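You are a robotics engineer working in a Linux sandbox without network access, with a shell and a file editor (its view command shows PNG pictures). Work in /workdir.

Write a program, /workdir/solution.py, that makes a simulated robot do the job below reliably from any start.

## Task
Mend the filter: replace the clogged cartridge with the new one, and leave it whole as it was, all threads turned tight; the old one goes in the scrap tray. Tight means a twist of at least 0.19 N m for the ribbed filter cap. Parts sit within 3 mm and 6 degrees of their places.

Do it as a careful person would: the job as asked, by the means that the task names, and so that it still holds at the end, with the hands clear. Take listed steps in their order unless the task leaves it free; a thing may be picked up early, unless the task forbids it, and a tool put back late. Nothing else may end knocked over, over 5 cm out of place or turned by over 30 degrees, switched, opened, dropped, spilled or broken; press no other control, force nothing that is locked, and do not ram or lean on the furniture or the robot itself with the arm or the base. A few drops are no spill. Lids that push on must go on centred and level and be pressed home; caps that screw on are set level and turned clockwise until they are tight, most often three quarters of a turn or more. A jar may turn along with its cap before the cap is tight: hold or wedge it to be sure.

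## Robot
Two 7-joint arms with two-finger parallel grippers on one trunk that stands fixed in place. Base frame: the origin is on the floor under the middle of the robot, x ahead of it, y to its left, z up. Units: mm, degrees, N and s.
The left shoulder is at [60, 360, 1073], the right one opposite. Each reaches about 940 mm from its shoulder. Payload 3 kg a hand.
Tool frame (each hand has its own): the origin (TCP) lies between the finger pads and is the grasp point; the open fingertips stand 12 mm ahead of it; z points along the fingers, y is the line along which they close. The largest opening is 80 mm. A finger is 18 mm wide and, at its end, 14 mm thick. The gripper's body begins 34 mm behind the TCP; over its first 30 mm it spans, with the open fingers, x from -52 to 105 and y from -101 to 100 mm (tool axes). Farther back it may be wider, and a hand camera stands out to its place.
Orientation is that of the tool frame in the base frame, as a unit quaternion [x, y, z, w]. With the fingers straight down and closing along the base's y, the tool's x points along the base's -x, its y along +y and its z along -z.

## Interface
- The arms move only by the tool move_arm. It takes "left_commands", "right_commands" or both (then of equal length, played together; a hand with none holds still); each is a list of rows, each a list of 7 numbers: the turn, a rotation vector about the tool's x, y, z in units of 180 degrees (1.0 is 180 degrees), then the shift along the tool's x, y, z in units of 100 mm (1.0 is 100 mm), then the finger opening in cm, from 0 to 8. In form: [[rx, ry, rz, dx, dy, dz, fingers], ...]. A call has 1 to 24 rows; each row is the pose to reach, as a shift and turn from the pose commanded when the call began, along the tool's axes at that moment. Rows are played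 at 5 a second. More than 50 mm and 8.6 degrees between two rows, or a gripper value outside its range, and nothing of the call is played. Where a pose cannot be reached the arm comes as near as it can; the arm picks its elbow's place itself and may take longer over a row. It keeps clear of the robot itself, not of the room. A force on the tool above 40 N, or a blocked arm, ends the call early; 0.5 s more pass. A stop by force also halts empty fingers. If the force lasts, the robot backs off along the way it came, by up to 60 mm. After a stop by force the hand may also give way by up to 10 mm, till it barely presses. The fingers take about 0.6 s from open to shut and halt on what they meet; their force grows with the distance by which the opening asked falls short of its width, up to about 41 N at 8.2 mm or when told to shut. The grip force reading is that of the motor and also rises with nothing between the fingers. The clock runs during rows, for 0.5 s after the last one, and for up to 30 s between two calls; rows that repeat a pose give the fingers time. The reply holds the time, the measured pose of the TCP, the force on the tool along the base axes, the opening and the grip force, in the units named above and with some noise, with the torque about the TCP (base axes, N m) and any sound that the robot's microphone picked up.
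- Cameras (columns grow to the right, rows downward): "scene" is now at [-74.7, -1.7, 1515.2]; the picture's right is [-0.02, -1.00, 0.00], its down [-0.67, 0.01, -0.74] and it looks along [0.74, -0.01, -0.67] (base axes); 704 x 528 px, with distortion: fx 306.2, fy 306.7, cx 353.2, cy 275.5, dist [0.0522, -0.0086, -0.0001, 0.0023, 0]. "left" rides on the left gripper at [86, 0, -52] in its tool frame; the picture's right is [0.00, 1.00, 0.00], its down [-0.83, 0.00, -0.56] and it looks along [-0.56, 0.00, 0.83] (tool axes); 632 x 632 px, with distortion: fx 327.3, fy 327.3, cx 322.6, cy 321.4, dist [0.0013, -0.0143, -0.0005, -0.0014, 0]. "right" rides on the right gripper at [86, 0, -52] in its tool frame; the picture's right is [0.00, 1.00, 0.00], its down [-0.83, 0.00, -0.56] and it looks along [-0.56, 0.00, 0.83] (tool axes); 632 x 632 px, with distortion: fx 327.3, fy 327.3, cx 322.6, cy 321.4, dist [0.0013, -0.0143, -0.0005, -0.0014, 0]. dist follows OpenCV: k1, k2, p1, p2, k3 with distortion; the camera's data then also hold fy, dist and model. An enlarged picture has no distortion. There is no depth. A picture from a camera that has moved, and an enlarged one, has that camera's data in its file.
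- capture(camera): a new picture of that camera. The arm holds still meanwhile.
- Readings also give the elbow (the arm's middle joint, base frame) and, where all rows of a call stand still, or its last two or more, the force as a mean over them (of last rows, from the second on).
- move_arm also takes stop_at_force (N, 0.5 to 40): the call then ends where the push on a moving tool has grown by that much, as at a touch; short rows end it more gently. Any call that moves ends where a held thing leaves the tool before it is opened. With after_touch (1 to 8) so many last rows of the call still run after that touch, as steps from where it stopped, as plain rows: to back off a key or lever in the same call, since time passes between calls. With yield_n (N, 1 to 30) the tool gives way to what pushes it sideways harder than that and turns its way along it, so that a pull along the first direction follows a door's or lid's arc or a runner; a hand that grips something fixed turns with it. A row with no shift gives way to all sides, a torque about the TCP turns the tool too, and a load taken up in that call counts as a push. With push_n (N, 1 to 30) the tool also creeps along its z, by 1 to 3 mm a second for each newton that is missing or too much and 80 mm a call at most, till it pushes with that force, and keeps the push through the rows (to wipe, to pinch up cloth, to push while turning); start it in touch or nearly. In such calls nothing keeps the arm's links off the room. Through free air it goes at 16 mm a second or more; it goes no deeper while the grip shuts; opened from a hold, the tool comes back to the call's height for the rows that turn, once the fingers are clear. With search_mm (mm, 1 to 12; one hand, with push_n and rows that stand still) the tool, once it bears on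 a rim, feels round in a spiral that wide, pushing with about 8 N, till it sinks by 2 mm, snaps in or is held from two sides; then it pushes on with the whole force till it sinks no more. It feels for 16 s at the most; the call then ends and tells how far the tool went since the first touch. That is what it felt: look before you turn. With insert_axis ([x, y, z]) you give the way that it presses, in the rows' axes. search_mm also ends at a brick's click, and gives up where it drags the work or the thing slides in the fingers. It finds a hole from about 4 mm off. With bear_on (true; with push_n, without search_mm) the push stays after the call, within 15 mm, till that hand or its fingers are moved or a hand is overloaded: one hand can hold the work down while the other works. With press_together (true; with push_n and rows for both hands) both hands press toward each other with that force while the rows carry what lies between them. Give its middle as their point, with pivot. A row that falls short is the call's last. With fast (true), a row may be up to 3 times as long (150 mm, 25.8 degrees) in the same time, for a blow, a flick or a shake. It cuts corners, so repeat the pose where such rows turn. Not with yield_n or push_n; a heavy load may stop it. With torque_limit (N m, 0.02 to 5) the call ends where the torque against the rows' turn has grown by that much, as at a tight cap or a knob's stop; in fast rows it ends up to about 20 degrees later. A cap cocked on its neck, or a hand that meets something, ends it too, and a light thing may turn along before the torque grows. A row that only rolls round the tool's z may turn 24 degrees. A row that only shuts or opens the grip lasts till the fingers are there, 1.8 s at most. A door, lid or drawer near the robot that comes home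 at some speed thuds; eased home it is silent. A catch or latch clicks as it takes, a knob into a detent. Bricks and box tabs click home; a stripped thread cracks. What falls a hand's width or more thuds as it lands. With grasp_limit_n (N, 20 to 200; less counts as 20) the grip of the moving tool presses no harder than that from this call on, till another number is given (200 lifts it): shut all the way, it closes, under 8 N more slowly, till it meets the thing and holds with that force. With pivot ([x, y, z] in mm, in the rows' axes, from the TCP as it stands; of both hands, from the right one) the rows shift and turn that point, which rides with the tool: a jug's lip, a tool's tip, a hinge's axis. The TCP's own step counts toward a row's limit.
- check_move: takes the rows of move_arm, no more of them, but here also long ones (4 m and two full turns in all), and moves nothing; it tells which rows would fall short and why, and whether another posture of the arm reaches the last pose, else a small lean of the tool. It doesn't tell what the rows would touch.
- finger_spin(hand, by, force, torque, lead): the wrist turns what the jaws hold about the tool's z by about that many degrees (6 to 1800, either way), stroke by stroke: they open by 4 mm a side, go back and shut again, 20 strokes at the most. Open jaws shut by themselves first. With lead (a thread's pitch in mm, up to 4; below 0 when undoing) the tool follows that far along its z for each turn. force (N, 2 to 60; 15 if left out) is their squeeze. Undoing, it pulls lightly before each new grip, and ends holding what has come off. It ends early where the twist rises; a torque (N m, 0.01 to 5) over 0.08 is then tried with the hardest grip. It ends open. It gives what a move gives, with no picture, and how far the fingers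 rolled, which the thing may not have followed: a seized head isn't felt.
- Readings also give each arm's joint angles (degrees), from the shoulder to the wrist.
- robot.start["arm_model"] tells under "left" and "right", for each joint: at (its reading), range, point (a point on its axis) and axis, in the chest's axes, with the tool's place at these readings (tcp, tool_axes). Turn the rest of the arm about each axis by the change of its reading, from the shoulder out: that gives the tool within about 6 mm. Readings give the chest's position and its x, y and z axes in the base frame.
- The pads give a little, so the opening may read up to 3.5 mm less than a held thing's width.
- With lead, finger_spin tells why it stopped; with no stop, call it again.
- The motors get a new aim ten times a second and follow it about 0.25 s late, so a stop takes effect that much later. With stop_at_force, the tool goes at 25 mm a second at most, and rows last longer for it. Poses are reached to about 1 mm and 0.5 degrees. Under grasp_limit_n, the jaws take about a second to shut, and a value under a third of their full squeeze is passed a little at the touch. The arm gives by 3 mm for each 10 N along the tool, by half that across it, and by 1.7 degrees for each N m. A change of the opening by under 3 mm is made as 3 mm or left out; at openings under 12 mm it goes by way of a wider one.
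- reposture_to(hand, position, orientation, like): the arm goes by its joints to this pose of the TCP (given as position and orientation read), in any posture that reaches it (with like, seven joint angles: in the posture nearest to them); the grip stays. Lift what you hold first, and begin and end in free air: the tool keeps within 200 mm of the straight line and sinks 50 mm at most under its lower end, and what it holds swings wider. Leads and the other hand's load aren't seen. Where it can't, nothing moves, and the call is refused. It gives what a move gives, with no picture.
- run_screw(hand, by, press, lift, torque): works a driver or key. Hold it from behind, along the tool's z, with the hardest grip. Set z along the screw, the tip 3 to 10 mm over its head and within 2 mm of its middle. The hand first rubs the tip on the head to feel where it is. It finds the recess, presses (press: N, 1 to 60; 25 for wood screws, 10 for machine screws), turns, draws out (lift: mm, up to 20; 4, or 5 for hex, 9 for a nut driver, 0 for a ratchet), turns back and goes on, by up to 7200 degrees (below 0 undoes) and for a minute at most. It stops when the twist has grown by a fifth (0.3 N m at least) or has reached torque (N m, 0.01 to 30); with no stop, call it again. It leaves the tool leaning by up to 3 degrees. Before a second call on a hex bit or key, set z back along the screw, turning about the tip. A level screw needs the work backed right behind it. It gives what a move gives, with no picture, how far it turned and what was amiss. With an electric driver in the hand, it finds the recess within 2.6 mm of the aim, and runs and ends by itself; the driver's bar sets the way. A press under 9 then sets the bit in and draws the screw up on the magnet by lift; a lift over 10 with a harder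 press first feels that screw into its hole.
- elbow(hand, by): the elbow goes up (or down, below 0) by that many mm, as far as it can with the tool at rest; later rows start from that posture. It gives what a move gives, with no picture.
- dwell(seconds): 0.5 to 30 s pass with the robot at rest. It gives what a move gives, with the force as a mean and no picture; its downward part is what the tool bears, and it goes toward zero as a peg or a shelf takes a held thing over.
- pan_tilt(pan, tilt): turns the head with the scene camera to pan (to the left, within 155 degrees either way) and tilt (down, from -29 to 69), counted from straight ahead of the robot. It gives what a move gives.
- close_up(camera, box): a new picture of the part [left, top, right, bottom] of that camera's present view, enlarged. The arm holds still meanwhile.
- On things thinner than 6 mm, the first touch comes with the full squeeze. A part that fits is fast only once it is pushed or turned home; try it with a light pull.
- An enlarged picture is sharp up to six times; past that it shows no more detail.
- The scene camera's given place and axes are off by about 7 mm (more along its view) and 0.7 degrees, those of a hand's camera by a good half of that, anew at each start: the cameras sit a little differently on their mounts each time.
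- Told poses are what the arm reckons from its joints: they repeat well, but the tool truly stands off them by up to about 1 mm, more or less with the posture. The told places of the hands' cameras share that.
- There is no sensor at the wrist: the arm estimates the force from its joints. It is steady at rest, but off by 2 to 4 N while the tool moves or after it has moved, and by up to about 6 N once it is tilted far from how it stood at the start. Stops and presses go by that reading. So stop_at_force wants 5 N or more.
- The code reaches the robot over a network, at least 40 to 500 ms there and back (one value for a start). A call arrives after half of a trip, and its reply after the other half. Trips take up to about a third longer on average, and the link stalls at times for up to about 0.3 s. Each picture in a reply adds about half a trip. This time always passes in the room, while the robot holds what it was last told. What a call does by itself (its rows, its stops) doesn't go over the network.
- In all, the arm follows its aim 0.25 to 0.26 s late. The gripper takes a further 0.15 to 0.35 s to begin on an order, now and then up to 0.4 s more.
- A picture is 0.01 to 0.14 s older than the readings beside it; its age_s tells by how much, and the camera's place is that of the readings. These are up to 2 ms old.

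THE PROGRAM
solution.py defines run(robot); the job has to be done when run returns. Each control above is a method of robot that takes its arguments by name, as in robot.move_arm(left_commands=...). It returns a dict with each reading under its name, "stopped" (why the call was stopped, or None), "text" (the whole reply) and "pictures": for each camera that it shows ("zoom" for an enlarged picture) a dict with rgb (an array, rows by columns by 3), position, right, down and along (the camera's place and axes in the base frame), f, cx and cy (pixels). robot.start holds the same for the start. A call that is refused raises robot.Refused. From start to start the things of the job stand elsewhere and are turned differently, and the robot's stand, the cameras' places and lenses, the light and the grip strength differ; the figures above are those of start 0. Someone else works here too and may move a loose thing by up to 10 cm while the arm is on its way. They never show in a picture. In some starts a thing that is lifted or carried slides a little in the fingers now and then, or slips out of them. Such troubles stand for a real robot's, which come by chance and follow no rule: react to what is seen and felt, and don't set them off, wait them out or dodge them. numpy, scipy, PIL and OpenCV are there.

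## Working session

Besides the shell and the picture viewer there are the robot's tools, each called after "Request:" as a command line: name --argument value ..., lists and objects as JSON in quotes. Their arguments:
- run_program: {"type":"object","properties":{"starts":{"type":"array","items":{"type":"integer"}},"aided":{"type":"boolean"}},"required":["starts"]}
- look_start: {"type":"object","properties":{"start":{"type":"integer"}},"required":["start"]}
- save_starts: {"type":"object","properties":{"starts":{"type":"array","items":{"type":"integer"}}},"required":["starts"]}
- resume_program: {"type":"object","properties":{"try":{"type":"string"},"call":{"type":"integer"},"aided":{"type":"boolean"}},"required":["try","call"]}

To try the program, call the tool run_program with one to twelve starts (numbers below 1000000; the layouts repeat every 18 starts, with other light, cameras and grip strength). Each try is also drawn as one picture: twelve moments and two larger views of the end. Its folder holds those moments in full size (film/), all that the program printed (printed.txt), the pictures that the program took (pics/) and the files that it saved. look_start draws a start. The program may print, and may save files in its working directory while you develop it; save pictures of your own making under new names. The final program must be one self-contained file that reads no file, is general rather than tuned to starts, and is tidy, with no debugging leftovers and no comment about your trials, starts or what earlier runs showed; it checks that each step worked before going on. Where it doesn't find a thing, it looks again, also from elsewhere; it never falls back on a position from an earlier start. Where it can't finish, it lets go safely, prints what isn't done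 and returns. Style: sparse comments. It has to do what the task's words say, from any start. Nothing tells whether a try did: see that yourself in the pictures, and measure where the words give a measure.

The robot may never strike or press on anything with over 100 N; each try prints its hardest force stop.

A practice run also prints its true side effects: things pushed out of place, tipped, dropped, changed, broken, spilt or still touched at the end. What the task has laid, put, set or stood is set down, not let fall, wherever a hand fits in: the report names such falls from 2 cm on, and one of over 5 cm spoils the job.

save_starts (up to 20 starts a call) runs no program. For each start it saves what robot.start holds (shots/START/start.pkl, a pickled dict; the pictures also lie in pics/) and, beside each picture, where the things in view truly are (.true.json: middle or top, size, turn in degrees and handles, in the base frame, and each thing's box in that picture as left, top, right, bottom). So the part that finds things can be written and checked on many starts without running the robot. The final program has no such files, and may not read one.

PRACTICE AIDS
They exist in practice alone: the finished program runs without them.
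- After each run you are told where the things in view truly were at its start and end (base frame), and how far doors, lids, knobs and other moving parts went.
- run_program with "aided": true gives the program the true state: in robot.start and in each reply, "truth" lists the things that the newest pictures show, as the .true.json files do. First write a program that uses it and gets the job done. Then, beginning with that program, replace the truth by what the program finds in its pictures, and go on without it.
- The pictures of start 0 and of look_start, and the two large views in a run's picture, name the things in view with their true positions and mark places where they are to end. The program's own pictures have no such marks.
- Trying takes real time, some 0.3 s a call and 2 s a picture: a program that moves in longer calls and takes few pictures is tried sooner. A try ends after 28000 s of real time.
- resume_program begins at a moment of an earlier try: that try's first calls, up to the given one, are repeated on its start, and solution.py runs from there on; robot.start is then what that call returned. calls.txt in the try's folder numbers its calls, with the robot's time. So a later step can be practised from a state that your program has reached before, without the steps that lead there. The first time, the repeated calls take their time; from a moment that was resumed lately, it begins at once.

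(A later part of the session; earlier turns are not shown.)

```bash
cd /workdir; cat dev/c_vision.py
```

```text
# ---------------------------------------------------------------- vision

Edges = namedtuple("Edges", "points normals colours outer")


def sample(image, pixels):
    flat = np.float32(pixels).reshape(-1, pixels.shape[-2], 2)
    values = cv2.remap(image, flat, None, cv2.INTER_LINEAR, borderMode=cv2.BORDER_REPLICATE)
    return values.reshape(pixels.shape[:-1] + image.shape[2:])


class Camera:
    """What is learnt about a camera: how it sits on its mount, and the table's colour in it."""

    def __init__(self, name):
        self.name = name
        self.error = np.zeros(6)
        self.table_colour = None


class View:
    """A picture with its geometry and colour classes. jaws: pose and opening of its hand."""

    def __init__(self, camera, picture, jaws=None):
        self.camera, self.jaws = camera, jaws
        self.told_eye = np.array(picture["position"], float)
        self.told_axes = np.column_stack([picture[k] for k in ("right", "down", "along")])
        self.f = np.array([picture["f"], picture.get("fy", picture["f"])])
        self.centre = np.array([picture["cx"], picture["cy"]])
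        self.dist = picture.get("dist", np.zeros(5))
        rgb = np.float32(picture["rgb"])
        self.size = np.array(rgb.shape[1::-1])
        self.tone = np.sqrt(rgb + 4) * 16
        self.blurred = {}
        smooth = cv2.GaussianBlur(rgb, (0, 0), 0.9) + 4
        u, v = (np.log(smooth[..., k] / smooth[..., 1]) for k in (0, 2))
        greenish = (u < -0.12) & (v < -0.1)
        if camera.table_colour is None or greenish.mean() > 0.1:
            camera.table_colour = np.median(smooth[greenish], 0)
        red, green, blue = camera.table_colour
        u, v = u - math.log(red / green) - 0.24, v - math.log(blue / green) - 0.14
        light = smooth.max(2) / green
        is_blue = ramp(v - u, 0.22, 0.38) * ramp(v, 0.05, 0.2)
        grey = ramp(u, -0.18, -0.1) * ramp(u, 0.35, 0.2) * ramp(v, -0.35, -0.2) * (1 - is_blue)
        self.classes = np.float32(np.dstack([
            is_blue,
            grey * ramp(light, 0.4, 0.6),
            ramp(u, 0.12, 0.28) * ramp(v + 0.45 * u, 0.05, -0.1),
            grey * ramp(light, 0.8, 0.6),
            ramp(u, 0.6, 0.8) * ramp(v, -0.55, -0.4),
            ramp(u, -0.1, -0.16) * ramp(v, 0.05, -0.03)]))

    def pose(self, error=None):
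        error = self.camera.error if error is None else error
        return self.told_eye + self.told_axes @ error[:3], self.told_axes @ turn(error[3:])

    @property
    def eye(self):
        return self.pose()[0]

    def project(self, points, error=None):
        eye, axes = self.pose(error)
        c = (points - eye) @ axes
        x, y = (np.clip(c[..., k] / np.maximum(c[..., 2], 1), -1.6, 1.6) for k in (0, 1))
        k1, k2, p1, p2, k3 = self.dist
        r2 = x * x + y * y
        radial = 1 + r2 * (k1 + r2 * (k2 + r2 * k3))
        return np.stack([x * radial + 2 * p1 * x * y + p2 * (r2 + 2 * x * x),
                         y * radial + 2 * p2 * x * y + p1 * (r2 + 2 * y * y)], -1) * self.f + self.centre

    def shows(self, pixels):
        return ((pixels > 2) & (pixels < self.size - 3)).all(-1)

    def scale(self, point):
        """Pixels to the mm at that point."""
        eye, axes = self.pose()
        return self.f[0] / max((point - eye) @ axes[:, 2], 30)

    def soft(self, sigma):
        sigma = round(max(sigma, 0.6), 1)
        if sigma not in self.blurred:
            self.blurred[sigma] = cv2.GaussianBlur(self.tone, (0, 0), sigma)
        return self.blurred[sigma]

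    def in_hand(self, points):
        position, axes, opening = self.jaws
        x, y, z = np.moveaxis((points - position) @ axes, -1, 0)
        y = np.abs(y) - opening / 2
        finger = (abs(x) < 11) & (z < 13) & (y > 0.5) & (y < 17 + 0.8 * np.maximum(-z - 5, 0))
        return finger | ((z < -33) & (abs(x) < 35) & (y < 70))

    def edges(self, part, others=(), spacing=2.5):
        """The part's edges that can be seen here; normals of outer ones point away from it."""
        eye = self.eye
        points, tangents, colours = part.edges(eye, spacing)
        rays = unit(eye - points)
        steps = np.arange(1.0, 125, 1.5)[:, None]
        ahead = points[:, None] + steps * rays[:, None]
        hidden = part.contains(ahead).any(1)
        for other in others:
            hidden |= other.contains(ahead).any(1)
        if self.jaws:
            hidden |= self.in_hand(ahead[:, ::2][:, :25]).any(1)
        points, tangents, colours, rays = (a[~hidden] for a in (points, tangents, colours, rays))
        normals = unit(np.cross(tangents, rays))
        line = np.arange(-110, 110, 2.0)[:, None] * rays[:, None]
        plus, minus = (part.contains((points + s * normals)[:, None] + line).any(1) for s in (2, -2))
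        normals[plus] *= -1
        return Edges(points, normals, colours, plus != minus)

    def across(self, edges):
        at = self.project(edges.points)
        return at, unit(self.project(edges.points + 0.1 * edges.normals) - at)

    def match(self, edges, shifts, reach):
        """For each shift of the part, how well its outline parts its colour from another."""
        edges = Edges(*(a[edges.outer] for a in edges))
        if len(edges.points) < 8:
            return np.zeros(len(shifts))
        gap = max(reach * self.scale(edges.points.mean(0)), 1.2)
        step = gap * self.across(edges)[1]
        at = self.project(edges.points + shifts[:, None])
        image = self.soft(gap / 2.5)
        contrast = norm(sample(image, at + step) - sample(image, at - step), axis=-1)
        inside, outside = (self.classes[p[..., 1], p[..., 0], edges.colours] for p in
                           (np.clip(at + s * step + 0.5, 0, self.size - 1).astype(int) for s in (-1, 1)))
        seen = self.shows(at)
        merit = inside * np.maximum(contrast / (contrast + 25), 0.8 * (1 - outside)) * seen
        return merit.sum(1) / np.maximum(seen.sum(1), 0.7 * seen.shape[1])

    def trace(self, edges, reach):
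        """The picture's own edges within reach: their pixels, directions and weights."""
        at, normals = self.across(edges)
        if not len(at):
            return at, normals, np.zeros(0)
        width = max(reach * self.scale(edges.points.mean(0)), 1.5)
        offsets = np.linspace(-width, width, 21)
        gap = max(width / 6, 0.7)
        pixels = at[:, None] + offsets[:, None] * normals[:, None]
        along = gap * 1.5 * normals[:, None, ::-1] * [1, -1]
        image = self.soft(gap * 0.8)
        change = sum(sample(image, pixels + k * along + gap * normals[:, None])
                     - sample(image, pixels + k * along - gap * normals[:, None]) for k in (-1, 0, 1))
        strength = norm(change, axis=-1) / 3
        peaks = (strength[:, 1:-1] > strength[:, :-2]) & (strength[:, 1:-1] >= strength[:, 2:])
        best = np.argmax(peaks * strength[:, 1:-1] * np.exp(-(offsets[1:-1] / width) ** 2), 1) + 1
        rows = np.arange(len(at))
        a, b, c = (strength[rows, best + k] for k in (-1, 0, 1))
        found = offsets[best] + np.clip((a - c) / (2 * np.minimum(a - 2 * b + c, -1e-6)), -0.5, 0.5) * width / 10
        weights = peaks.any(1) * self.shows(at) * ramp(b, 3, 18)
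        return at + found[:, None] * normals, normals, weights


def moved(part, change):
    rotation = turn(frame(part.axis)[:, :2] @ change[3:5])
    axis = rotation @ part.axis
    return Part(part.shape, part.middle + change[:3] - axis * part.shape.height / 2, axis), rotation


def fit(views, part, others=(), give=(10, 10, 10, 5, 5), reaches=(3, 2, 1, 0.7), camera=None):
    """Lays the part on the pictures' edges. give: how far its place (mm) and lean (degrees)
    may be off. With camera, that camera's mounting error is found as well."""
    spread = np.r_[give, (4, 4, 4, 0.5, 0.5, 0.5) if camera else ()]
    first, x = part, np.r_[np.zeros(5), camera.error if camera else ()]
    for reach in reaches:
        traces = []
        for view in views:
            edges = view.edges(part, others)
            local = (edges.points - part.middle) @ moved(first, x)[1]
            traces.append((view, local, view.scale(part.middle), *view.trace(edges, reach)))
        weights = np.concatenate([t[-1] for t in traces])

        def misses(x):
            now, rotation = moved(first, x)
            return np.concatenate([
                ((view.project(local @ rotation.T + now.middle, x[5:] if view.camera is camera else None)
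                  - found) * normals).sum(1) / scale for view, local, scale, found, normals, _ in traces])

        for _ in range(4):
            miss = misses(x)
            slopes = np.column_stack([(misses(x + 0.01 * e) - miss) / 0.01 for e in np.eye(len(x))])
            w = weights / (1 + (miss / (0.35 * reach)) ** 2) / reach ** 2
            x = x - np.linalg.solve(slopes.T * w @ slopes + np.diag(spread ** -2.0),
                                    slopes.T * w @ miss + x / spread ** 2)
        part = moved(first, x)[0]
        if camera:
            camera.error = x[5:]
    return part


def merit(view, part, others=(), reach=1.2):
    return view.match(view.edges(part, others), np.zeros((1, 3)), reach)[0]


def slide(views, part, span, others=(), directions=np.eye(3)[:2]):
    """The part shifted by up to span along the directions to where it matches best."""
    while span > 2.5:
        line = np.linspace(-span, span, 17)
        shifts = np.array(list(itertools.product(line, repeat=len(directions)))) @ directions
        scores = sum(view.match(view.edges(part, others, 4), shifts, max(span / 8, 1.5)) for view in views)
        part = part.shifted(shifts[np.argmax(scores - 1e-4 * norm(shifts, axis=1))])
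        span /= 4
    return part
```

```bash
cd /workdir; cat dev/d_arm.py dev/e_world.py
```

```text
# ---------------------------------------------------------------- arms

def pose_for(grip, part, axes):
    """The tool pose, close to those axes, that has the part where grip has it in the tool's axes."""
    axes = turn(swing(axes @ grip.axis, part.axis)) @ axes
    return part.foot - axes @ grip.foot, axes


class Arm:
    def __init__(self, robot, side):
        self.robot, self.side = robot, side
        self.model = {k: np.array(v, float) for k, v in robot.start["arm_model"][side].items()}
        self.chest = np.array(robot.start["chest position"], float)
        self.shoulder = self.chest + self.model["point"][0]
        self.wrist_sense = np.sign(self.model["axis"][6] @ self.model["tool_axes"][2])
        self.camera = Camera(side)
        self.opening = 80.0
        self.held = self.held_width = None
        self.read(robot.start)
        self.aim = self.position, self.axes

    def read(self, reply):
        self.position, self.joints, self.torque, self.width, quaternion = (
            np.array(reply[f"{self.side}_{k}"], float)
            for k in ("position", "joint angles", "ft_torque", "grip_width", "orientation"))
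        self.axes = Rotation.from_quat(quaternion).as_matrix()
        return reply

    def bearing(self, point):
        x, y = (point - self.shoulder)[:2]
        return math.degrees(math.atan2(y, x))

    def solve(self, position, axes):
        """Joint angles for a tool pose, or None where it is not comfortably within reach."""
        m = self.model
        if norm(position - 207 * axes[:, 2] - self.shoulder) > 800:
            return None
        q = m["at"] * [1, 1, 0, 1, 0, 1, 1]
        for _ in range(40):
            rotation, shift, columns = np.eye(3), self.chest, []
            for axis, point, step in zip(m["axis"], m["point"], turn(unit(m["axis"]) * (q - m["at"])[:, None])):
                columns.append((rotation @ axis, rotation @ point + shift))
                rotation, shift = rotation @ step, shift + rotation @ (point - step @ point)
            tool = rotation @ m["tcp"] + shift
            twist = Rotation.from_matrix(axes @ m["tool_axes"] @ rotation.T).as_rotvec()
            miss = np.r_[position - tool, 250 * twist]
            if norm(miss) < 0.5:
                break
            spins, points = np.array(columns).transpose(1, 0, 2)
            jacobian = np.hstack([np.cross(spins, tool - points), 250 * spins]).T * [1, 1, 0.3, 1, 1, 1, 1]
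            step = np.degrees(jacobian.T @ np.linalg.solve(jacobian @ jacobian.T + 100 * np.eye(6), miss))
            step *= [1, 1, 0.3, 1, 1, 1, 1]
            q += step * min(1, 25 / abs(step).max())
        low, high = m["range"].T
        q[6] = (q[6] - low[6] + 16) % 360 + low[6] - 16
        margin = np.array([8, 8, 8, 6, 8, 8, 25])
        return q if norm(miss) < 0.5 and q[3] > 40 and ((q > low + margin) & (q < high - margin)).all() else None

    def play(self, steps, **options):
        """steps: (rotation vector, shift) in the tool's axes. Returns why it stopped, if it did."""
        rows = [[*map(float, np.r_[np.divide(w, 180), np.divide(d, 100)]), self.opening / 10] for w, d in steps]
        reply = self.read(self.robot.move_arm(**{self.side + "_commands": rows}, **options))
        (position, axes), (rotation, shift) = self.aim, steps[-1]
        position, axes = position + axes @ shift, axes @ turn(rotation)
        trust = 1 if reply["stopped"] or "out of reach" in reply["text"] else 0.3 if norm(shift) > 10 else 0
        self.aim = (position + trust * (self.position - position),
                    axes @ turn(trust * Rotation.from_matrix(axes.T @ self.axes).as_rotvec(degrees=True)))
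        if self.held and ("left the tool" in reply["text"] or self.width < self.held_width - 6):
            name, self.held = self.held.shape.name, None
            raise Trouble(f"the {name} slipped out of the fingers")
        if "out of reach" in reply["text"]:
            raise Trouble(f"the {self.side} arm fell short")
        return reply["stopped"]

    def jaws(self, opening, **options):
        if opening > 0:
            self.held = None
        self.opening = float(min(opening, 80))
        self.play([(0 * UP, 0 * UP)] * 2, **options)

    def way(self, position, axes):
        """The swing and the roll to those axes; the roll goes the way that the wrist allows."""
        relative = self.aim[1].T @ axes
        lean = swing(UP, relative[:, 2])
        roll = Rotation.from_matrix(turn(-lean) @ relative).as_rotvec(degrees=True)[2]
        goal = self.solve(position, axes) if abs(roll) > 25 else None
        if goal is not None:
            roll += 360 * round(((goal[6] - self.joints[6]) * self.wrist_sense - roll) / 360)
        return lean, roll

    def move(self, position, axes=None, step=30.0, **options):
        axes = self.aim[1] if axes is None else axes
        while True:
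            shift = (position - self.aim[0]) @ self.aim[1]
            lean, roll = self.way(position, axes)
            rows = max(norm(shift) / step, math.hypot(norm(lean), roll) / 6)
            share = min(1.0, 18 / max(rows, 1), 120 / max(abs(roll), 1))
            t = np.linspace(0, 1, math.ceil(rows * share * 1.2) + 1 + (rows < 1))[1:]
            t = share * (t - np.sin(2 * np.pi * t) / 25)
            steps = [(Rotation.from_matrix(turn(lean * k) @ turn(UP * roll * k)).as_rotvec(degrees=True), shift * k)
                     for k in t]
            stopped = self.play(steps + steps[-1:] * 2, **options)
            if stopped and not options:
                raise Trouble(f"the {self.side} arm was stopped")
            if stopped or share == 1:
                return stopped

    def rise(self, distance, step=15.0, **options):
        return self.move(self.aim[0] + UP * distance, step=step, **options)

    def straighten(self):
        """Takes the usual posture for the present pose, with the elbow on top."""
        joints = self.solve(*self.aim)
        if joints is not None and abs(joints - self.joints).max() > 3:
            self.read(self.robot.reposture_to(hand=self.side, position=self.aim[0].tolist(), like=joints.tolist(),
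                                              orientation=Rotation.from_matrix(self.aim[1]).as_quat().tolist()))
            self.aim = self.position, self.axes

    def roll(self, degrees, advance=0.0, rate=18.0, **options):
        t = np.linspace(0, 1, math.ceil(abs(degrees) / rate) + 1)[1:]
        return self.play([(UP * degrees * k, UP * advance * k) for k in np.r_[t, 1]], **options)

    @property
    def twist(self):
        """The torque with which the tool's clockwise roll is resisted."""
        return -self.torque @ self.axes[:, 2]

    @property
    def load(self):
        return Part(self.held.shape, self.position + self.axes @ self.held.foot, self.axes @ self.held.axis)

    def hold(self, part):
        self.held = Part(part.shape, (part.foot - self.position) @ self.axes, part.axis @ self.axes)

    def look(self):
        picture = self.robot.capture(camera=self.side)["pictures"][self.side]
        return View(self.camera, picture, (self.position, self.axes, self.width))


# ---------------------------------------------------------------- the bench

TRAY, TRAY_FLOOR = np.array([100.0, 75.0, 35.0]), 4.0
CARD = np.array([134.0, 210.0, 265.0])
CELL = 5.0
GRID = np.stack(np.meshgrid(np.arange(250, 1300, CELL), np.arange(-900, 900, CELL), indexing="ij"), -1)
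Slab = namedtuple("Slab", "origin axes")


def resting(shape, place, floor, lean=0.0, heading=0.0):
    """The shape with its middle over that place, lying on the floor at that lean."""
    axis = turn(UP * heading) @ turn([0, lean, 0]) @ UP
    r, h = shape.corners.T
    lowest = (h * axis[2] - r * norm(axis[:2])).min()
    return Part(shape, np.r_[place[:2] - axis[:2] * shape.height / 2, floor - lowest], axis)


def from_cylinder(points, foot, axis, radius, height):
    h = (points - foot) @ axis
    r = norm(points - foot - h[..., None] * axis, axis=-1)
    return from_box(np.stack([r - radius, abs(h - height / 2) - height / 2], -1))


def from_box(beyond):
    return norm(np.maximum(beyond, 0), axis=-1) + np.minimum(beyond.max(-1), 0)


def finger_points(opening):
    return np.array([(x, s * (opening / 2 + y + (0.8 * max(-z - 5, 0) if y else 0)), z) for s in (-1, 1)
                     for x in (-9, 0, 9) for y in (0, 7, 14) for z in (12, 4, -4, -12, -22, -32)])


PALM = np.array([(x, y, z) for x in np.linspace(-52, 105, 12) for z in (-34, -50, -66, -85)
                 for y in np.linspace(-1, 1, 15) * np.interp(x, [35, 105], [101, 26])]
                + [(65 * math.cos(a), 65 * math.sin(a), z) for a in np.arange(0, 6.2, 0.5)
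                   for z in (-120, -160, -200, -240)])


class Bench:
    """Where things were last seen, and the room they leave."""

    def __init__(self):
        self.level = 740.0
        self.top = self.free = self.tray = self.card = None
        self.sides = -np.inf, np.inf
        self.parts, self.last_seen = {}, {}

    def note(self, part):
        for shape, height in part.shape.members.items():
            self.parts[shape] = self.last_seen[shape] = part.carrying(shape, height)
        return part

    def forget(self, part):
        for shape in part.shape.members:
            self.parts.pop(shape, None)

    def others(self, part):
        return [other for shape, other in self.parts.items() if shape not in part.shape.members]

    def whole(self, part):
        """The part together with all that stands on it."""
        shape = part.shape
        for other in self.others(part):
            if norm((other.top - part.top)[:2]) < 12 and other.top[2] > part.top[2]:
                shape = shape.under(other.shape, (other.foot - part.foot) @ part.axis)
        return part._replace(shape=shape)

    def chart(self, view):
        pixels = view.project(np.dstack([GRID, np.full(GRID.shape[:2], self.level)]))
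        green = np.uint8((sample(view.classes[..., GREEN].copy(), pixels) > 0.4) & view.shows(pixels))
        green = cv2.morphologyEx(cv2.medianBlur(green, 3), cv2.MORPH_OPEN, np.ones((3, 3), np.uint8))
        outline = max(cv2.findContours(green, cv2.RETR_EXTERNAL, cv2.CHAIN_APPROX_SIMPLE)[0], key=cv2.contourArea)
        top = cv2.fillConvexPoly(0 * green, cv2.convexHull(outline), 1)
        self.top, self.free = (cv2.distanceTransform(m, cv2.DIST_L2, 5) * CELL for m in (top, green & top))
        self.sides = np.percentile(GRID[top > 0, 1], (1, 99)) + (-70, 70)

    def find_tray(self, view):
        floor = np.dstack([GRID, np.full(GRID.shape[:2], self.level + TRAY[2] * 0.7)])
        pixels = view.project(floor)
        red = (sample(view.classes[..., RED].copy(), pixels) > 0.5) & view.shows(pixels) & (self.top > 0)
        red = cv2.morphologyEx(np.uint8(red), cv2.MORPH_OPEN, np.ones((2, 2), np.uint8))
        if red.sum() * CELL ** 2 < 1.5 * TRAY[0] * TRAY[1]:
            return False
        centre, size, heading = cv2.minAreaRect(np.float32(GRID[red > 0]))
        if abs(np.sort(size)[::-1] / 2 - TRAY[:2] - 4).max() > 16:
            return False
        self.tray = Slab(np.r_[centre, self.level], turn(UP * (heading + 90 * (size[0] < size[1]))))
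        return True

    def find_card(self, view):
        t = np.linspace(0, 1, 24)[:, None]
        corners = [CARD * c for c in ([0, -1, 0], [0, 1, 0], [1, 1, 1], [1, -1, 1])]
        sides = [(corners[0], corners[1], -unit(CARD * [1, 0, 1])),
                 (corners[1], corners[2], [0, 1, 0]), (corners[0], corners[3], [0, -1, 0])]
        points = np.vstack([a + t * (b - a) for a, b, _ in sides])
        normals = np.vstack([0 * t + n for _, _, n in sides])
        places = GRID[::3, ::3][self.top[::3, ::3] > 100]
        places, headings, reach = np.c_[places, np.full(len(places), self.level)], np.arange(-45, 46, 5), 14
        for _ in range(2):
            tried = []
            for heading in headings:
                axes = turn(UP * heading)
                edges = Edges(points @ axes.T + places.mean(0), normals @ axes.T,
                              np.full(len(points), WHITE), np.ones(len(points), bool))
                scores = view.match(edges, places - places.mean(0), reach)
                tried.append((scores.max(), heading, places[scores.argmax()]))
            score, heading, place = max(tried, key=lambda t: t[0])
            places = place + [(x, y, 0) for x in range(-18, 19, 3) for y in range(-18, 19, 3)]
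            headings, reach = heading + np.arange(-4, 5), 5
        if score > 0.35:
            self.card = Slab(place, turn(UP * heading))

    def in_tray(self, point, margin=0.0):
        return bool((abs((point - self.tray.origin) @ self.tray.axes)[:2] < TRAY[:2] - margin).all())

    def clearance(self, points, ignore=()):
        """The least distance of the points from the table, from what stands on it and from a wall beside it."""
        gaps = [points[..., 2] - self.level + 4, points[..., 1] - self.sides[0], self.sides[1] - points[..., 1]]
        for shape, part in self.parts.items():
            if shape not in ignore:
                gaps.append(from_cylinder(points, part.foot, part.axis, shape.radius, shape.height))
            if shape is BODY:
                gaps.append(from_cylinder(points, part.foot, UP, 62, 38))
                gaps.append(from_cylinder(points, part.foot, UP, 90, 6))
        if self.tray:
            p = (points - self.tray.origin) @ self.tray.axes
            wall = abs(from_box(abs(p[..., :2]) - TRAY[:2] + 2)) - 4
            gaps.append(from_box(np.stack([wall, p[..., 2] - TRAY[2]], -1)))
        if self.card:
            gaps.append(self.from_card(points) - 5)
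        return np.min(gaps, axis=0).min(-1)

    def from_card(self, points):
        p = (points - self.card.origin) @ self.card.axes
        face = p @ unit(np.array([-CARD[2], 0, CARD[0]]))
        return from_box(np.stack([face, abs(p[..., 1]) - CARD[1], p[..., 2] - CARD[2]], -1))

    def free_places(self, near):
        """Places on the bare table, well away from its edge, the nearest first."""
        places, room = GRID[::6, ::6], np.minimum(self.top[::6, ::6] - 30, self.free[::6, ::6] + 15)
        cost = norm(places - near[:2], axis=-1) - 2 * np.minimum(room, 110)
        return places[room > 60][np.argsort(cost[room > 60])]

    def spot(self, view, shape, near=None, leans=None):
        """The best matches, as (merit, part), of the shape resting on the table in this view."""
        places = GRID[self.top > 0]
        if near is not None:
            places = places[norm(places - near[:2], axis=1) < 150]
        others = self.others(Part(shape, None, None))
        tint = view.classes[..., shape.pieces[0][0]].copy()
        hits = []
        for lean in leans or shape.leans:
            span = 1 if lean % 180 == 0 else 180 if shape in (NEW, OLD) else 360
            for heading in np.arange(0, span, 1100 / shape.height):
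                part = resting(shape, np.zeros(2), self.level, lean, heading)
                shifts = np.c_[places, np.zeros(len(places))]
                for height in (0.25, 0.8) if shape.height > 120 else (0.3, 0.5, 0.7):
                    pixels = view.project(part.point(height * shape.height) + shifts)
                    i, j = np.clip(pixels + 0.5, 0, view.size - 1).astype(int).T
                    keep = view.shows(pixels) & ((tint[j, i] > 0.3) | (height == 0.25))
                    shifts = shifts[keep]
                squares = shifts[:, 0] // 80 * 100 + shifts[:, 1] // 80
                for square in np.unique(squares):
                    group = shifts[squares == square]
                    here = part.shifted(group.mean(0))
                    scores = view.match(view.edges(here, spacing=5), group - group.mean(0), 4)
                    hits.append((scores.max(), part.shifted(group[scores.argmax()])))
        found = []
        for score, part in sorted(hits, key=lambda h: -h[0]):
            twins = [p for _, p in found if norm(p.middle - part.middle) < 30]
            if score < 0.3 or len(found) >= 6:
                break
            if len(twins) < 3 and all(abs(p.lean - part.lean) > 15 or angle(p.axis, part.axis) > 50 for p in twins):
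                lean = 8 if part.lean % 180 > 1 else 0.1
                part = fit([view], part, others, (8, 8, 2, lean, lean), (5, 3, 2))
                if not self.card or self.from_card(part.middle) > -15:
                    found.append((merit(view, part, others, 1.5), part))
        return sorted(found, key=lambda f: -f[0])
```

```bash
cd /workdir; cat dev/f_hands.py
```

```text
# ---------------------------------------------------------------- finding and handling

SEEN, SURE = 0.42, 0.6
# Views of a thing: the hand's extra tilt, its roll and its distance.
TWO_SIDES = ((0, -80, 55), (0, 0, 70))
ALL_ROUND = ((0, 0, 70), (0, 55, 45), (0, -105, 45), (25, -30, 40), (42, 0, 35))
# Sideways shifts to try, in the tool's axes, when a part does not go into its seat.
NUDGES = ((0, 0), (0, 0), (1.3, 0), (-1.3, 0), (0, 1.3), (0, -1.3), (2.6, 0), (-2.6, 0))
Plan = namedtuple("Plan", "arm grip part axes goal goal_axes")


def grip_on(shape, height, slant):
    """The shape in the tool's axes, gripped at that height with the fingers at that slant to its axis."""
    axis = UP @ pointing(0, slant)
    return Part(shape, -height * axis, axis)


def grips_on(shape, for_seat):
    """All ways to grip the shape, the straightest first."""
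    for slant in sorted(range(-170, 181, 10), key=lambda s: abs(s - 2) + 25 * (s < 0)):
        tips = 12 * math.cos(math.radians(slant)) + 9 * abs(math.sin(math.radians(slant)))
        if for_seat and abs(slant) > 70:
            continue
        if shape is CAP:
            yield grip_on(shape, 50 if abs(slant) <= 90 else 16, slant)
        elif shape is STOPPER:
            yield grip_on(shape, 13.5 + tips if for_seat else 10, slant)
        elif abs(slant) <= 110:
            yield grip_on(shape, 85 + max(tips, 9), slant)


def width_at(grip):
    by_knob = grip.shape is STOPPER and -grip.foot @ grip.axis > 15
    return 15.0 if by_knob else 2 * grip.shape.radius - 0.7


def opening_for(grip):
    return min(width_at(grip) + 22, 80)


def give_of(part, sideways, up):
    lean = 0.01 if BODY in part.shape.members else 2 if part.lean < 15 else 8
    return sideways, sideways, up, lean, lean


class Worker:
    """Finds, takes and sets down parts with either arm."""

    def __init__(self, robot):
        self.robot = robot
        self.right, self.left = self.arms = Arm(robot, "right"), Arm(robot, "left")
        self.head = Camera("scene")
        self.bench = Bench()
        self.busy = self.right
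        self.unplaced = set()

    def travel(self, arm, position, axes):
        """Goes to a pose, over whatever stands in the way."""
        lean, roll = arm.way(position, axes)
        hull = np.vstack([PALM, finger_points(arm.width)] + ([arm.held.surface()] if arm.held else []))
        t = np.linspace(0, 1, 16)[:, None]
        hulls = hull @ (arm.axes @ turn(lean * t) @ turn(UP * roll * t)).transpose(0, 2, 1)
        far = norm((position - arm.position)[:2]) > 80
        for height in np.arange(min(position[2], arm.position[2]), 1200, 10):
            start, end = (np.r_[p[:2], max(p[2], height)] for p in (arm.aim[0], position))
            swept = hulls + (start + t * (end - start))[:, None]
            # Long ways also pass over the height of a cartridge, wherever it may stand by now.
            if self.bench.clearance(swept).min() > (20 if far else 6) and (
                    not far or swept[..., 2].min() > self.bench.level + 125):
                break
        if start[2] > arm.aim[0][2] + 3:
            arm.move(start)
        arm.move(end, axes)
        if end[2] > position[2]:
            arm.move(position, axes)

    def rest(self, arm):
        """Draws the arm back in line with its shoulder, so that the elbow does not swing out."""
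        ahead, back = (np.array([x, math.copysign(340, arm.shoulder[1]), 1120]) for x in (660, 420))
        if norm(arm.position - back) > 20:
            self.busy = arm
            self.travel(arm, ahead, pointing(0))
            arm.straighten()
            arm.move(back)

    def use(self, arm):
        self.rest(self.left if arm is self.right else self.right)
        self.busy = arm

    def by_nearness(self, part):
        return sorted(self.arms, key=lambda arm: norm(part.middle - arm.shoulder))

    def overviews(self):
        """Pictures from the head: as it stands, then turned to other directions."""
        for arm in self.arms:
            self.rest(arm)
        for direction in (None, (20, 45), (-20, 45), (0, 42)):
            if direction:
                self.robot.pan_tilt(pan=direction[0], tilt=direction[1])
            yield View(self.head, self.robot.capture(camera="scene")["pictures"]["scene"])

    def view_of(self, arm, part, tilt=0, roll=0, distance=70):
        """A picture of the part from the arm's camera, if the arm gets near enough."""
        top = part.middle + UP * abs(part.axis[2]) * part.shape.height / 2
        hull = np.vstack([PALM, finger_points(80)])
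        for extra, rise in itertools.product((0, 10, 20, 30, 45), (0, 30, 60, 90, 130)):
            axes = pointing(arm.bearing(top), min(tilt + extra, 50)) @ turn(UP * roll * arm.wrist_sense)
            position = top - axes[:, 2] * distance + UP * rise
            if (position[2] > self.bench.level + 130 and self.bench.clearance(position + hull @ axes.T) > 10
                    and arm.solve(position, axes) is not None):
                self.use(arm)
                self.travel(arm, position, axes)
                return arm.look()

    def study(self, arm, guess, stances=TWO_SIDES):
        """Measures a part near the guess from several sides. Returns it with the views, or None."""
        others = self.bench.others(guess)
        for _ in range(3):
            first = self.view_of(arm, guess, *stances[0])
            if first is None:
                return None
            part = fit([first], slide([first], guess, 32, others), others, give_of(guess, 4, 1))
            hits = [(merit(first, part, others, 2), part)]
            if hits[0][0] < SURE or part.lean > 15:
                hits += self.bench.spot(first, guess.shape, guess.middle)
            score, part = max(hits, key=lambda hit: hit[0])
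            log("first", part, [h[0] for h in hits], first)
            if score < SEEN:
                return None
            if norm(part.middle - guess.middle) < 40:
                break
            guess = part
        views = [first, *filter(None, (self.view_of(arm, part, *stance) for stance in stances[1:]))]
        if stances is ALL_ROUND:
            parts = [fit(views, part, others, give_of(part, 10, 10), (6, 5, 4, 3, 2, 1, 0.7), arm.camera)]
        else:
            parts = [fit(views, hit, others, give_of(hit, 5, 3), (5, 3, 2, 1, 0.7))
                     for s, hit in hits if s > score - 0.2 and norm(hit.middle - part.middle) < 40]
        score, part = max(((np.mean([merit(v, p, others) for v in views]), p) for p in parts), key=lambda h: h[0])
        log("study", part, [merit(view, part, others) for view in views], *views)
        if score > SEEN and min(merit(view, part, others) for view in views) > SEEN - 0.15:
            return part, views

    def sightings(self, shape):
        """Places where the shape may be: as the head sees the table, then as the hands do."""
        bench, whole = self.bench, next(self.overviews())
        table = whole.project(np.pad(GRID[bench.top > 0], ((0, 0), (0, 1)), constant_values=bench.level))
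        (left, top), (right, bottom) = np.clip([table.min(0) - (10, 40), table.max(0) + 10], 0, whole.size - 1)
        hits, width = [], (right - left) * 0.4
        for x in np.linspace(left, right - width, 3):
            zoom = self.robot.close_up(camera="scene", box=[int(n) for n in (x, top, x + width, bottom)])
            hits += bench.spot(View(self.head, zoom["pictures"]["zoom"]), shape)
        tried = []
        for score, part in sorted(hits, key=lambda hit: -hit[0]):
            log("sighted", part, score)
            if score > SEEN and len(tried) < 3 and all(norm(part.middle - p) > 40 for p in tried):
                tried.append(part.middle)
                yield part
        for y, x in itertools.product((350, 100, -150, -400), (580, 820)):
            mark = resting(CAP, np.array([x, y]), bench.level + 40)
            view = self.view_of(self.by_nearness(mark)[0], mark, 0, 0, 130)
            hits = bench.spot(view, shape) if view else []
            yield from (part for score, part in hits[:1] if score > SEEN + 0.08)

    def find(self, shape):
        """Finds a loose part, beginning where it was last seen. Returns it with the views."""
        bench = self.bench
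        known = [bench.whole(bench.last_seen[shape])] if shape in bench.last_seen else []
        for guess in itertools.chain(known, self.sightings(shape)):
            found = self.study(self.by_nearness(guess)[0], guess)
            bench.forget(guess)
            if found:
                return bench.note(found[0]), found[1]
        raise Trouble(f"the {shape.name} is nowhere to be seen")

    def still_there(self, view, part, others, within=3):
        seen = fit([view], part, others, (2, 2, 0.3, 0.5, 0.5), (2, 1, 0.7))
        log("there", seen, [merit(view, seen, others), *(seen.foot - part.foot)], view)
        if merit(view, seen, others) < SEEN or norm(seen.middle - part.middle) > within:
            raise Trouble(f"the {part.shape.name} has moved")
        return seen

    def fitting_axes(self, arm, grip, part, margin):
        """Tool axes with which the arm can hold the part at that place, and well above it."""
        bench, body = self.bench, self.bench.parts[BODY]
        ignore = set(part.shape.members) | set(grip.shape.members)
        if norm((part.middle - body.foot)[:2]) < 15:
            ignore |= set(bench.whole(body).shape.members)
        hull = np.vstack([PALM, finger_points(opening_for(grip))])
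        easy = pointing(arm.bearing(part.middle), 10)
        base = frame(part.axis) @ frame(grip.axis).T
        options = turn(np.arange(-180, 180, 15)[:, None] * part.axis) @ base
        for axes in options[np.argsort(-np.einsum("nij,ij->n", options, easy))]:
            position = part.foot - axes @ grip.foot
            points = position + hull @ axes.T
            if (axes[2, 2] < -0.2 and points[:, 2].min() > bench.level and bench.clearance(points, ignore) > margin
                    and all(arm.solve(position + UP * up, axes) is not None for up in (100, 0))):
                return axes

    def plan(self, part, goals, for_seat=True, arms=None):
        """An arm and a grip that take the part from where it is to one of the goals."""
        shape = next(iter(part.shape.members))
        parts = [part, part.flipped()] if shape in (NEW, OLD) and part.lean > 45 else [part]
        for margin in (12, 4):
            for grip, arm, part in itertools.product(grips_on(shape, for_seat), arms or self.by_nearness(part), parts):
                axes = self.fitting_axes(arm, grip, part, margin)
                for goal in goals if axes is not None else ():
                    goal_axes = self.fitting_axes(arm, grip, goal, margin)
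                    if goal_axes is not None:
                        return Plan(arm, grip, part, axes, goal, goal_axes)

    def parking(self, shape, lean, near):
        """Free places on the table for the shape, at that lean."""
        bench = self.bench
        places = (resting(CAP, place, bench.level + 60) for place in bench.free_places(near))
        places = itertools.islice((p.foot for p in places if bench.clearance(p.surface(), shape.members) > 55), 16)
        return [resting(shape, place, bench.level, lean, heading)
                for place in places for heading in range(0, 360, 45 if lean else 360)]

    def reach_for(self, arm, grip, part, axes):
        """Brings the open fingers round the part."""
        position, axes = pose_for(grip, part, axes)
        self.use(arm)
        arm.opening = opening_for(grip)
        self.travel(arm, position + UP * 45, axes)
        self.still_there(arm.look(), part, self.bench.others(part))
        if arm.move(position, axes, step=5, stop_at_force=9) and norm(arm.position - position) > 5:
            raise Trouble(f"something is in the way of the {part.shape.name}")

    def close_on(self, arm, grip, limit=200):
        arm.jaws(0, grasp_limit_n=limit)
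        log("closed", None, arm.width)
        if abs(arm.width - width_at(grip)) > 3.5:
            raise Trouble(f"the fingers missed the {grip.shape.name}")

    def lift(self, arm, part, height):
        self.bench.forget(part)
        self.unplaced |= set(part.shape.members)
        arm.hold(part)
        arm.held_width = arm.width
        start = arm.aim[0]
        if all(arm.move(start + UP * 12, step=2, stop_at_force=10) for _ in range(2)):
            self.release(arm)
            raise Trouble(f"the {part.shape.name} is stuck")
        arm.move(start + UP * height, step=15)

    def pick(self, plan):
        in_filter = norm((plan.part.middle - self.bench.parts[BODY].foot)[:2]) < 15
        self.reach_for(plan.arm, plan.grip, plan.part, plan.axes)
        self.close_on(plan.arm, plan.grip)
        clear = self.bench.level + (135 if plan.part.shape.height > 100 else 180) - plan.part.foot[2]
        self.lift(plan.arm, plan.part, clear if in_filter else 30)

    def review(self, arm):
        """Looks how the held part sits in the fingers now."""
        view, others = arm.look(), self.bench.others(arm.held)
        load = fit([view], arm.load, others, (1, 1, 1, 2, 2), (2, 1, 0.7))
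        slid = slide([view], arm.load, 12, others, arm.axes.T[::2])
        slid = fit([view], slid, others, (3, 3, 3, 10, 10), (5, 3, 2, 1, 0.7))
        log("held", load, [merit(view, load, others), *(load.foot - arm.load.foot)], view)
        log("slid", slid, [merit(view, slid, others), *(slid.foot - arm.load.foot)])
        if merit(view, slid, others) > merit(view, load, others) + 0.05:
            load = slid
        if merit(view, load, others) < SEEN - 0.07:
            raise Trouble(f"the {load.shape.name} sits badly in the fingers")
        arm.hold(load)
        return view

    def lower(self, arm, goal):
        """Lowers the load till it touches. Returns by how much it then stands above the goal."""
        above = (arm.load.foot - goal.foot)[2]
        if above < 12 or not arm.rise(6 - above, 5, stop_at_force=7):
            arm.rise((goal.foot - arm.load.foot)[2] - 8, 1.5, stop_at_force=6)
        log("lowered", arm.load, (arm.load.foot - goal.foot))
        return (arm.load.foot - goal.foot)[2]

    def release(self, arm):
        part = self.bench.note(arm.load)
        self.unplaced -= set(part.shape.members)
        arm.jaws(arm.width + 22)
        arm.rise(50)
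        return part

    def seat(self, arm, goal, axes, base, height):
        """Puts the load into its seat on the base, lining the two up from that height."""
        for nudge in NUDGES:
            self.travel(arm, *pose_for(arm.held, goal.shifted(UP * height), axes))
            for _ in range(3):
                seen = self.still_there(self.review(arm), base, self.bench.others(base) + [arm.load])
                aim = goal.shifted((seen.top - base.top + unit(axes.T[:2] * [1, 1, 0]).T @ nudge) * [1, 1, 0])
                position, axes = pose_for(arm.held, aim.shifted(UP * height), axes)
                off = norm(position - arm.position)
                arm.move(position, axes)
                if off < 2.5:
                    break
            if abs(self.lower(arm, goal)) < 3:
                return self.release(arm)
            arm.rise(height - (arm.load.foot - goal.foot)[2])
        raise Trouble(f"the {goal.shape.name} does not go into its seat")

    def bare(self, view, goal, load):
        """Whether the view shows nothing but table or tray at the goal."""
        a = np.arange(0, 6.2, 0.3)
        ring = np.column_stack([np.cos(a), np.sin(a), 0 * a])
        floor = np.r_[goal.middle[:2], self.bench.level] + np.vstack([ring * r for r in (12, 28, 44)])
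        rays = floor[:, None] + np.linspace(0, 1, 80)[:, None] * (view.eye - floor)[:, None]
        pixels = view.project(floor)
        seen = view.shows(pixels) & ~(load.contains(rays) | view.in_hand(rays)).any(1)
        colour = RED if self.bench.tray and self.bench.in_tray(goal.middle) else GREEN
        share = (sample(view.classes[..., colour].copy(), pixels)[seen] > 0.3).sum()
        log("bare", None, [share, seen.sum()])
        return share >= 0.75 * seen.sum()

    def set_down(self, arm, goal, axes):
        """Sets the load down on the table or in the tray."""
        self.travel(arm, *pose_for(arm.held, goal.shifted(UP * 125), axes))
        if not self.bare(self.review(arm), goal, arm.load):
            raise Trouble(f"the place for the {goal.shape.name} is not free")
        for _ in range(3):
            arm.move(*pose_for(arm.held, goal.shifted(UP * 25), axes))
            self.review(arm)
            arm.move(*pose_for(arm.held, goal.shifted(UP * 20), axes))
            if abs(self.lower(arm, goal)) < 6:
                return self.release(arm)
        raise Trouble(f"the {goal.shape.name} does not come down where it should")

    def park(self, arm, near):
        """Sets the load down on a free place."""
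        shape = arm.held.shape
        for margin, lean in itertools.product((20, 4), shape.leans[:2]):
            for goal in self.parking(shape, lean, near):
                axes = self.fitting_axes(arm, arm.held, goal, margin)
                if axes is not None:
                    return self.set_down(arm, goal, axes)
        raise Trouble(f"there is no room for the {shape.name}")

    def fetch(self, part, goals):
        """Takes the part so that it can be put at one of the goals; first turns or moves it, if need be."""
        for _ in range(4):
            plan = self.plan(part, goals, goals[0].lean < 45) or self.plan(part, goals[1:], False)
            if plan:
                self.pick(plan)
                return plan
            shape = next(iter(part.shape.members))
            leans = (37, 50, 60, 120, 135) if shape is STOPPER else (0, 90)
            stopovers = (self.parking(part.shape, lean, np.array([560, 0])) for lean in leans)
            plan = next(filter(None, (self.plan(part, places, False) for places in stopovers)), None)
            if not plan:
                break
            self.pick(plan)
            self.set_down(plan.arm, plan.goal, plan.goal_axes)
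            part = self.find(shape)[0]
        raise Trouble(f"the {part.shape.name} cannot be gripped where it is")

    def let_go(self):
        """After a trouble: frees the busy hand and raises it."""
        arm = self.busy
        for shape in self.unplaced - set(self.bench.parts):
            self.bench.last_seen[shape] = resting(shape, arm.position, self.bench.level, shape.leans[0])
        if arm.held:
            try:
                arm.rise(max(self.bench.level + 190 - arm.load.surface()[:, 2].min(), 1))
                self.park(arm, arm.position)
                return
            except Trouble as trouble:
                print(f"Trouble: {trouble}.")
        if arm.held:
            arm.rise(self.bench.level - 10 - arm.load.surface()[:, 2].min(), 4, stop_at_force=7)
            self.bench.last_seen.update({shape: arm.load._replace(shape=shape) for shape in arm.held.shape.members})
        arm.jaws(max(arm.opening, arm.width + 15 * (arm.opening == 0), 30))
        arm.rise(min(max(self.bench.level + 220 - arm.position[2], 5), 150))
```

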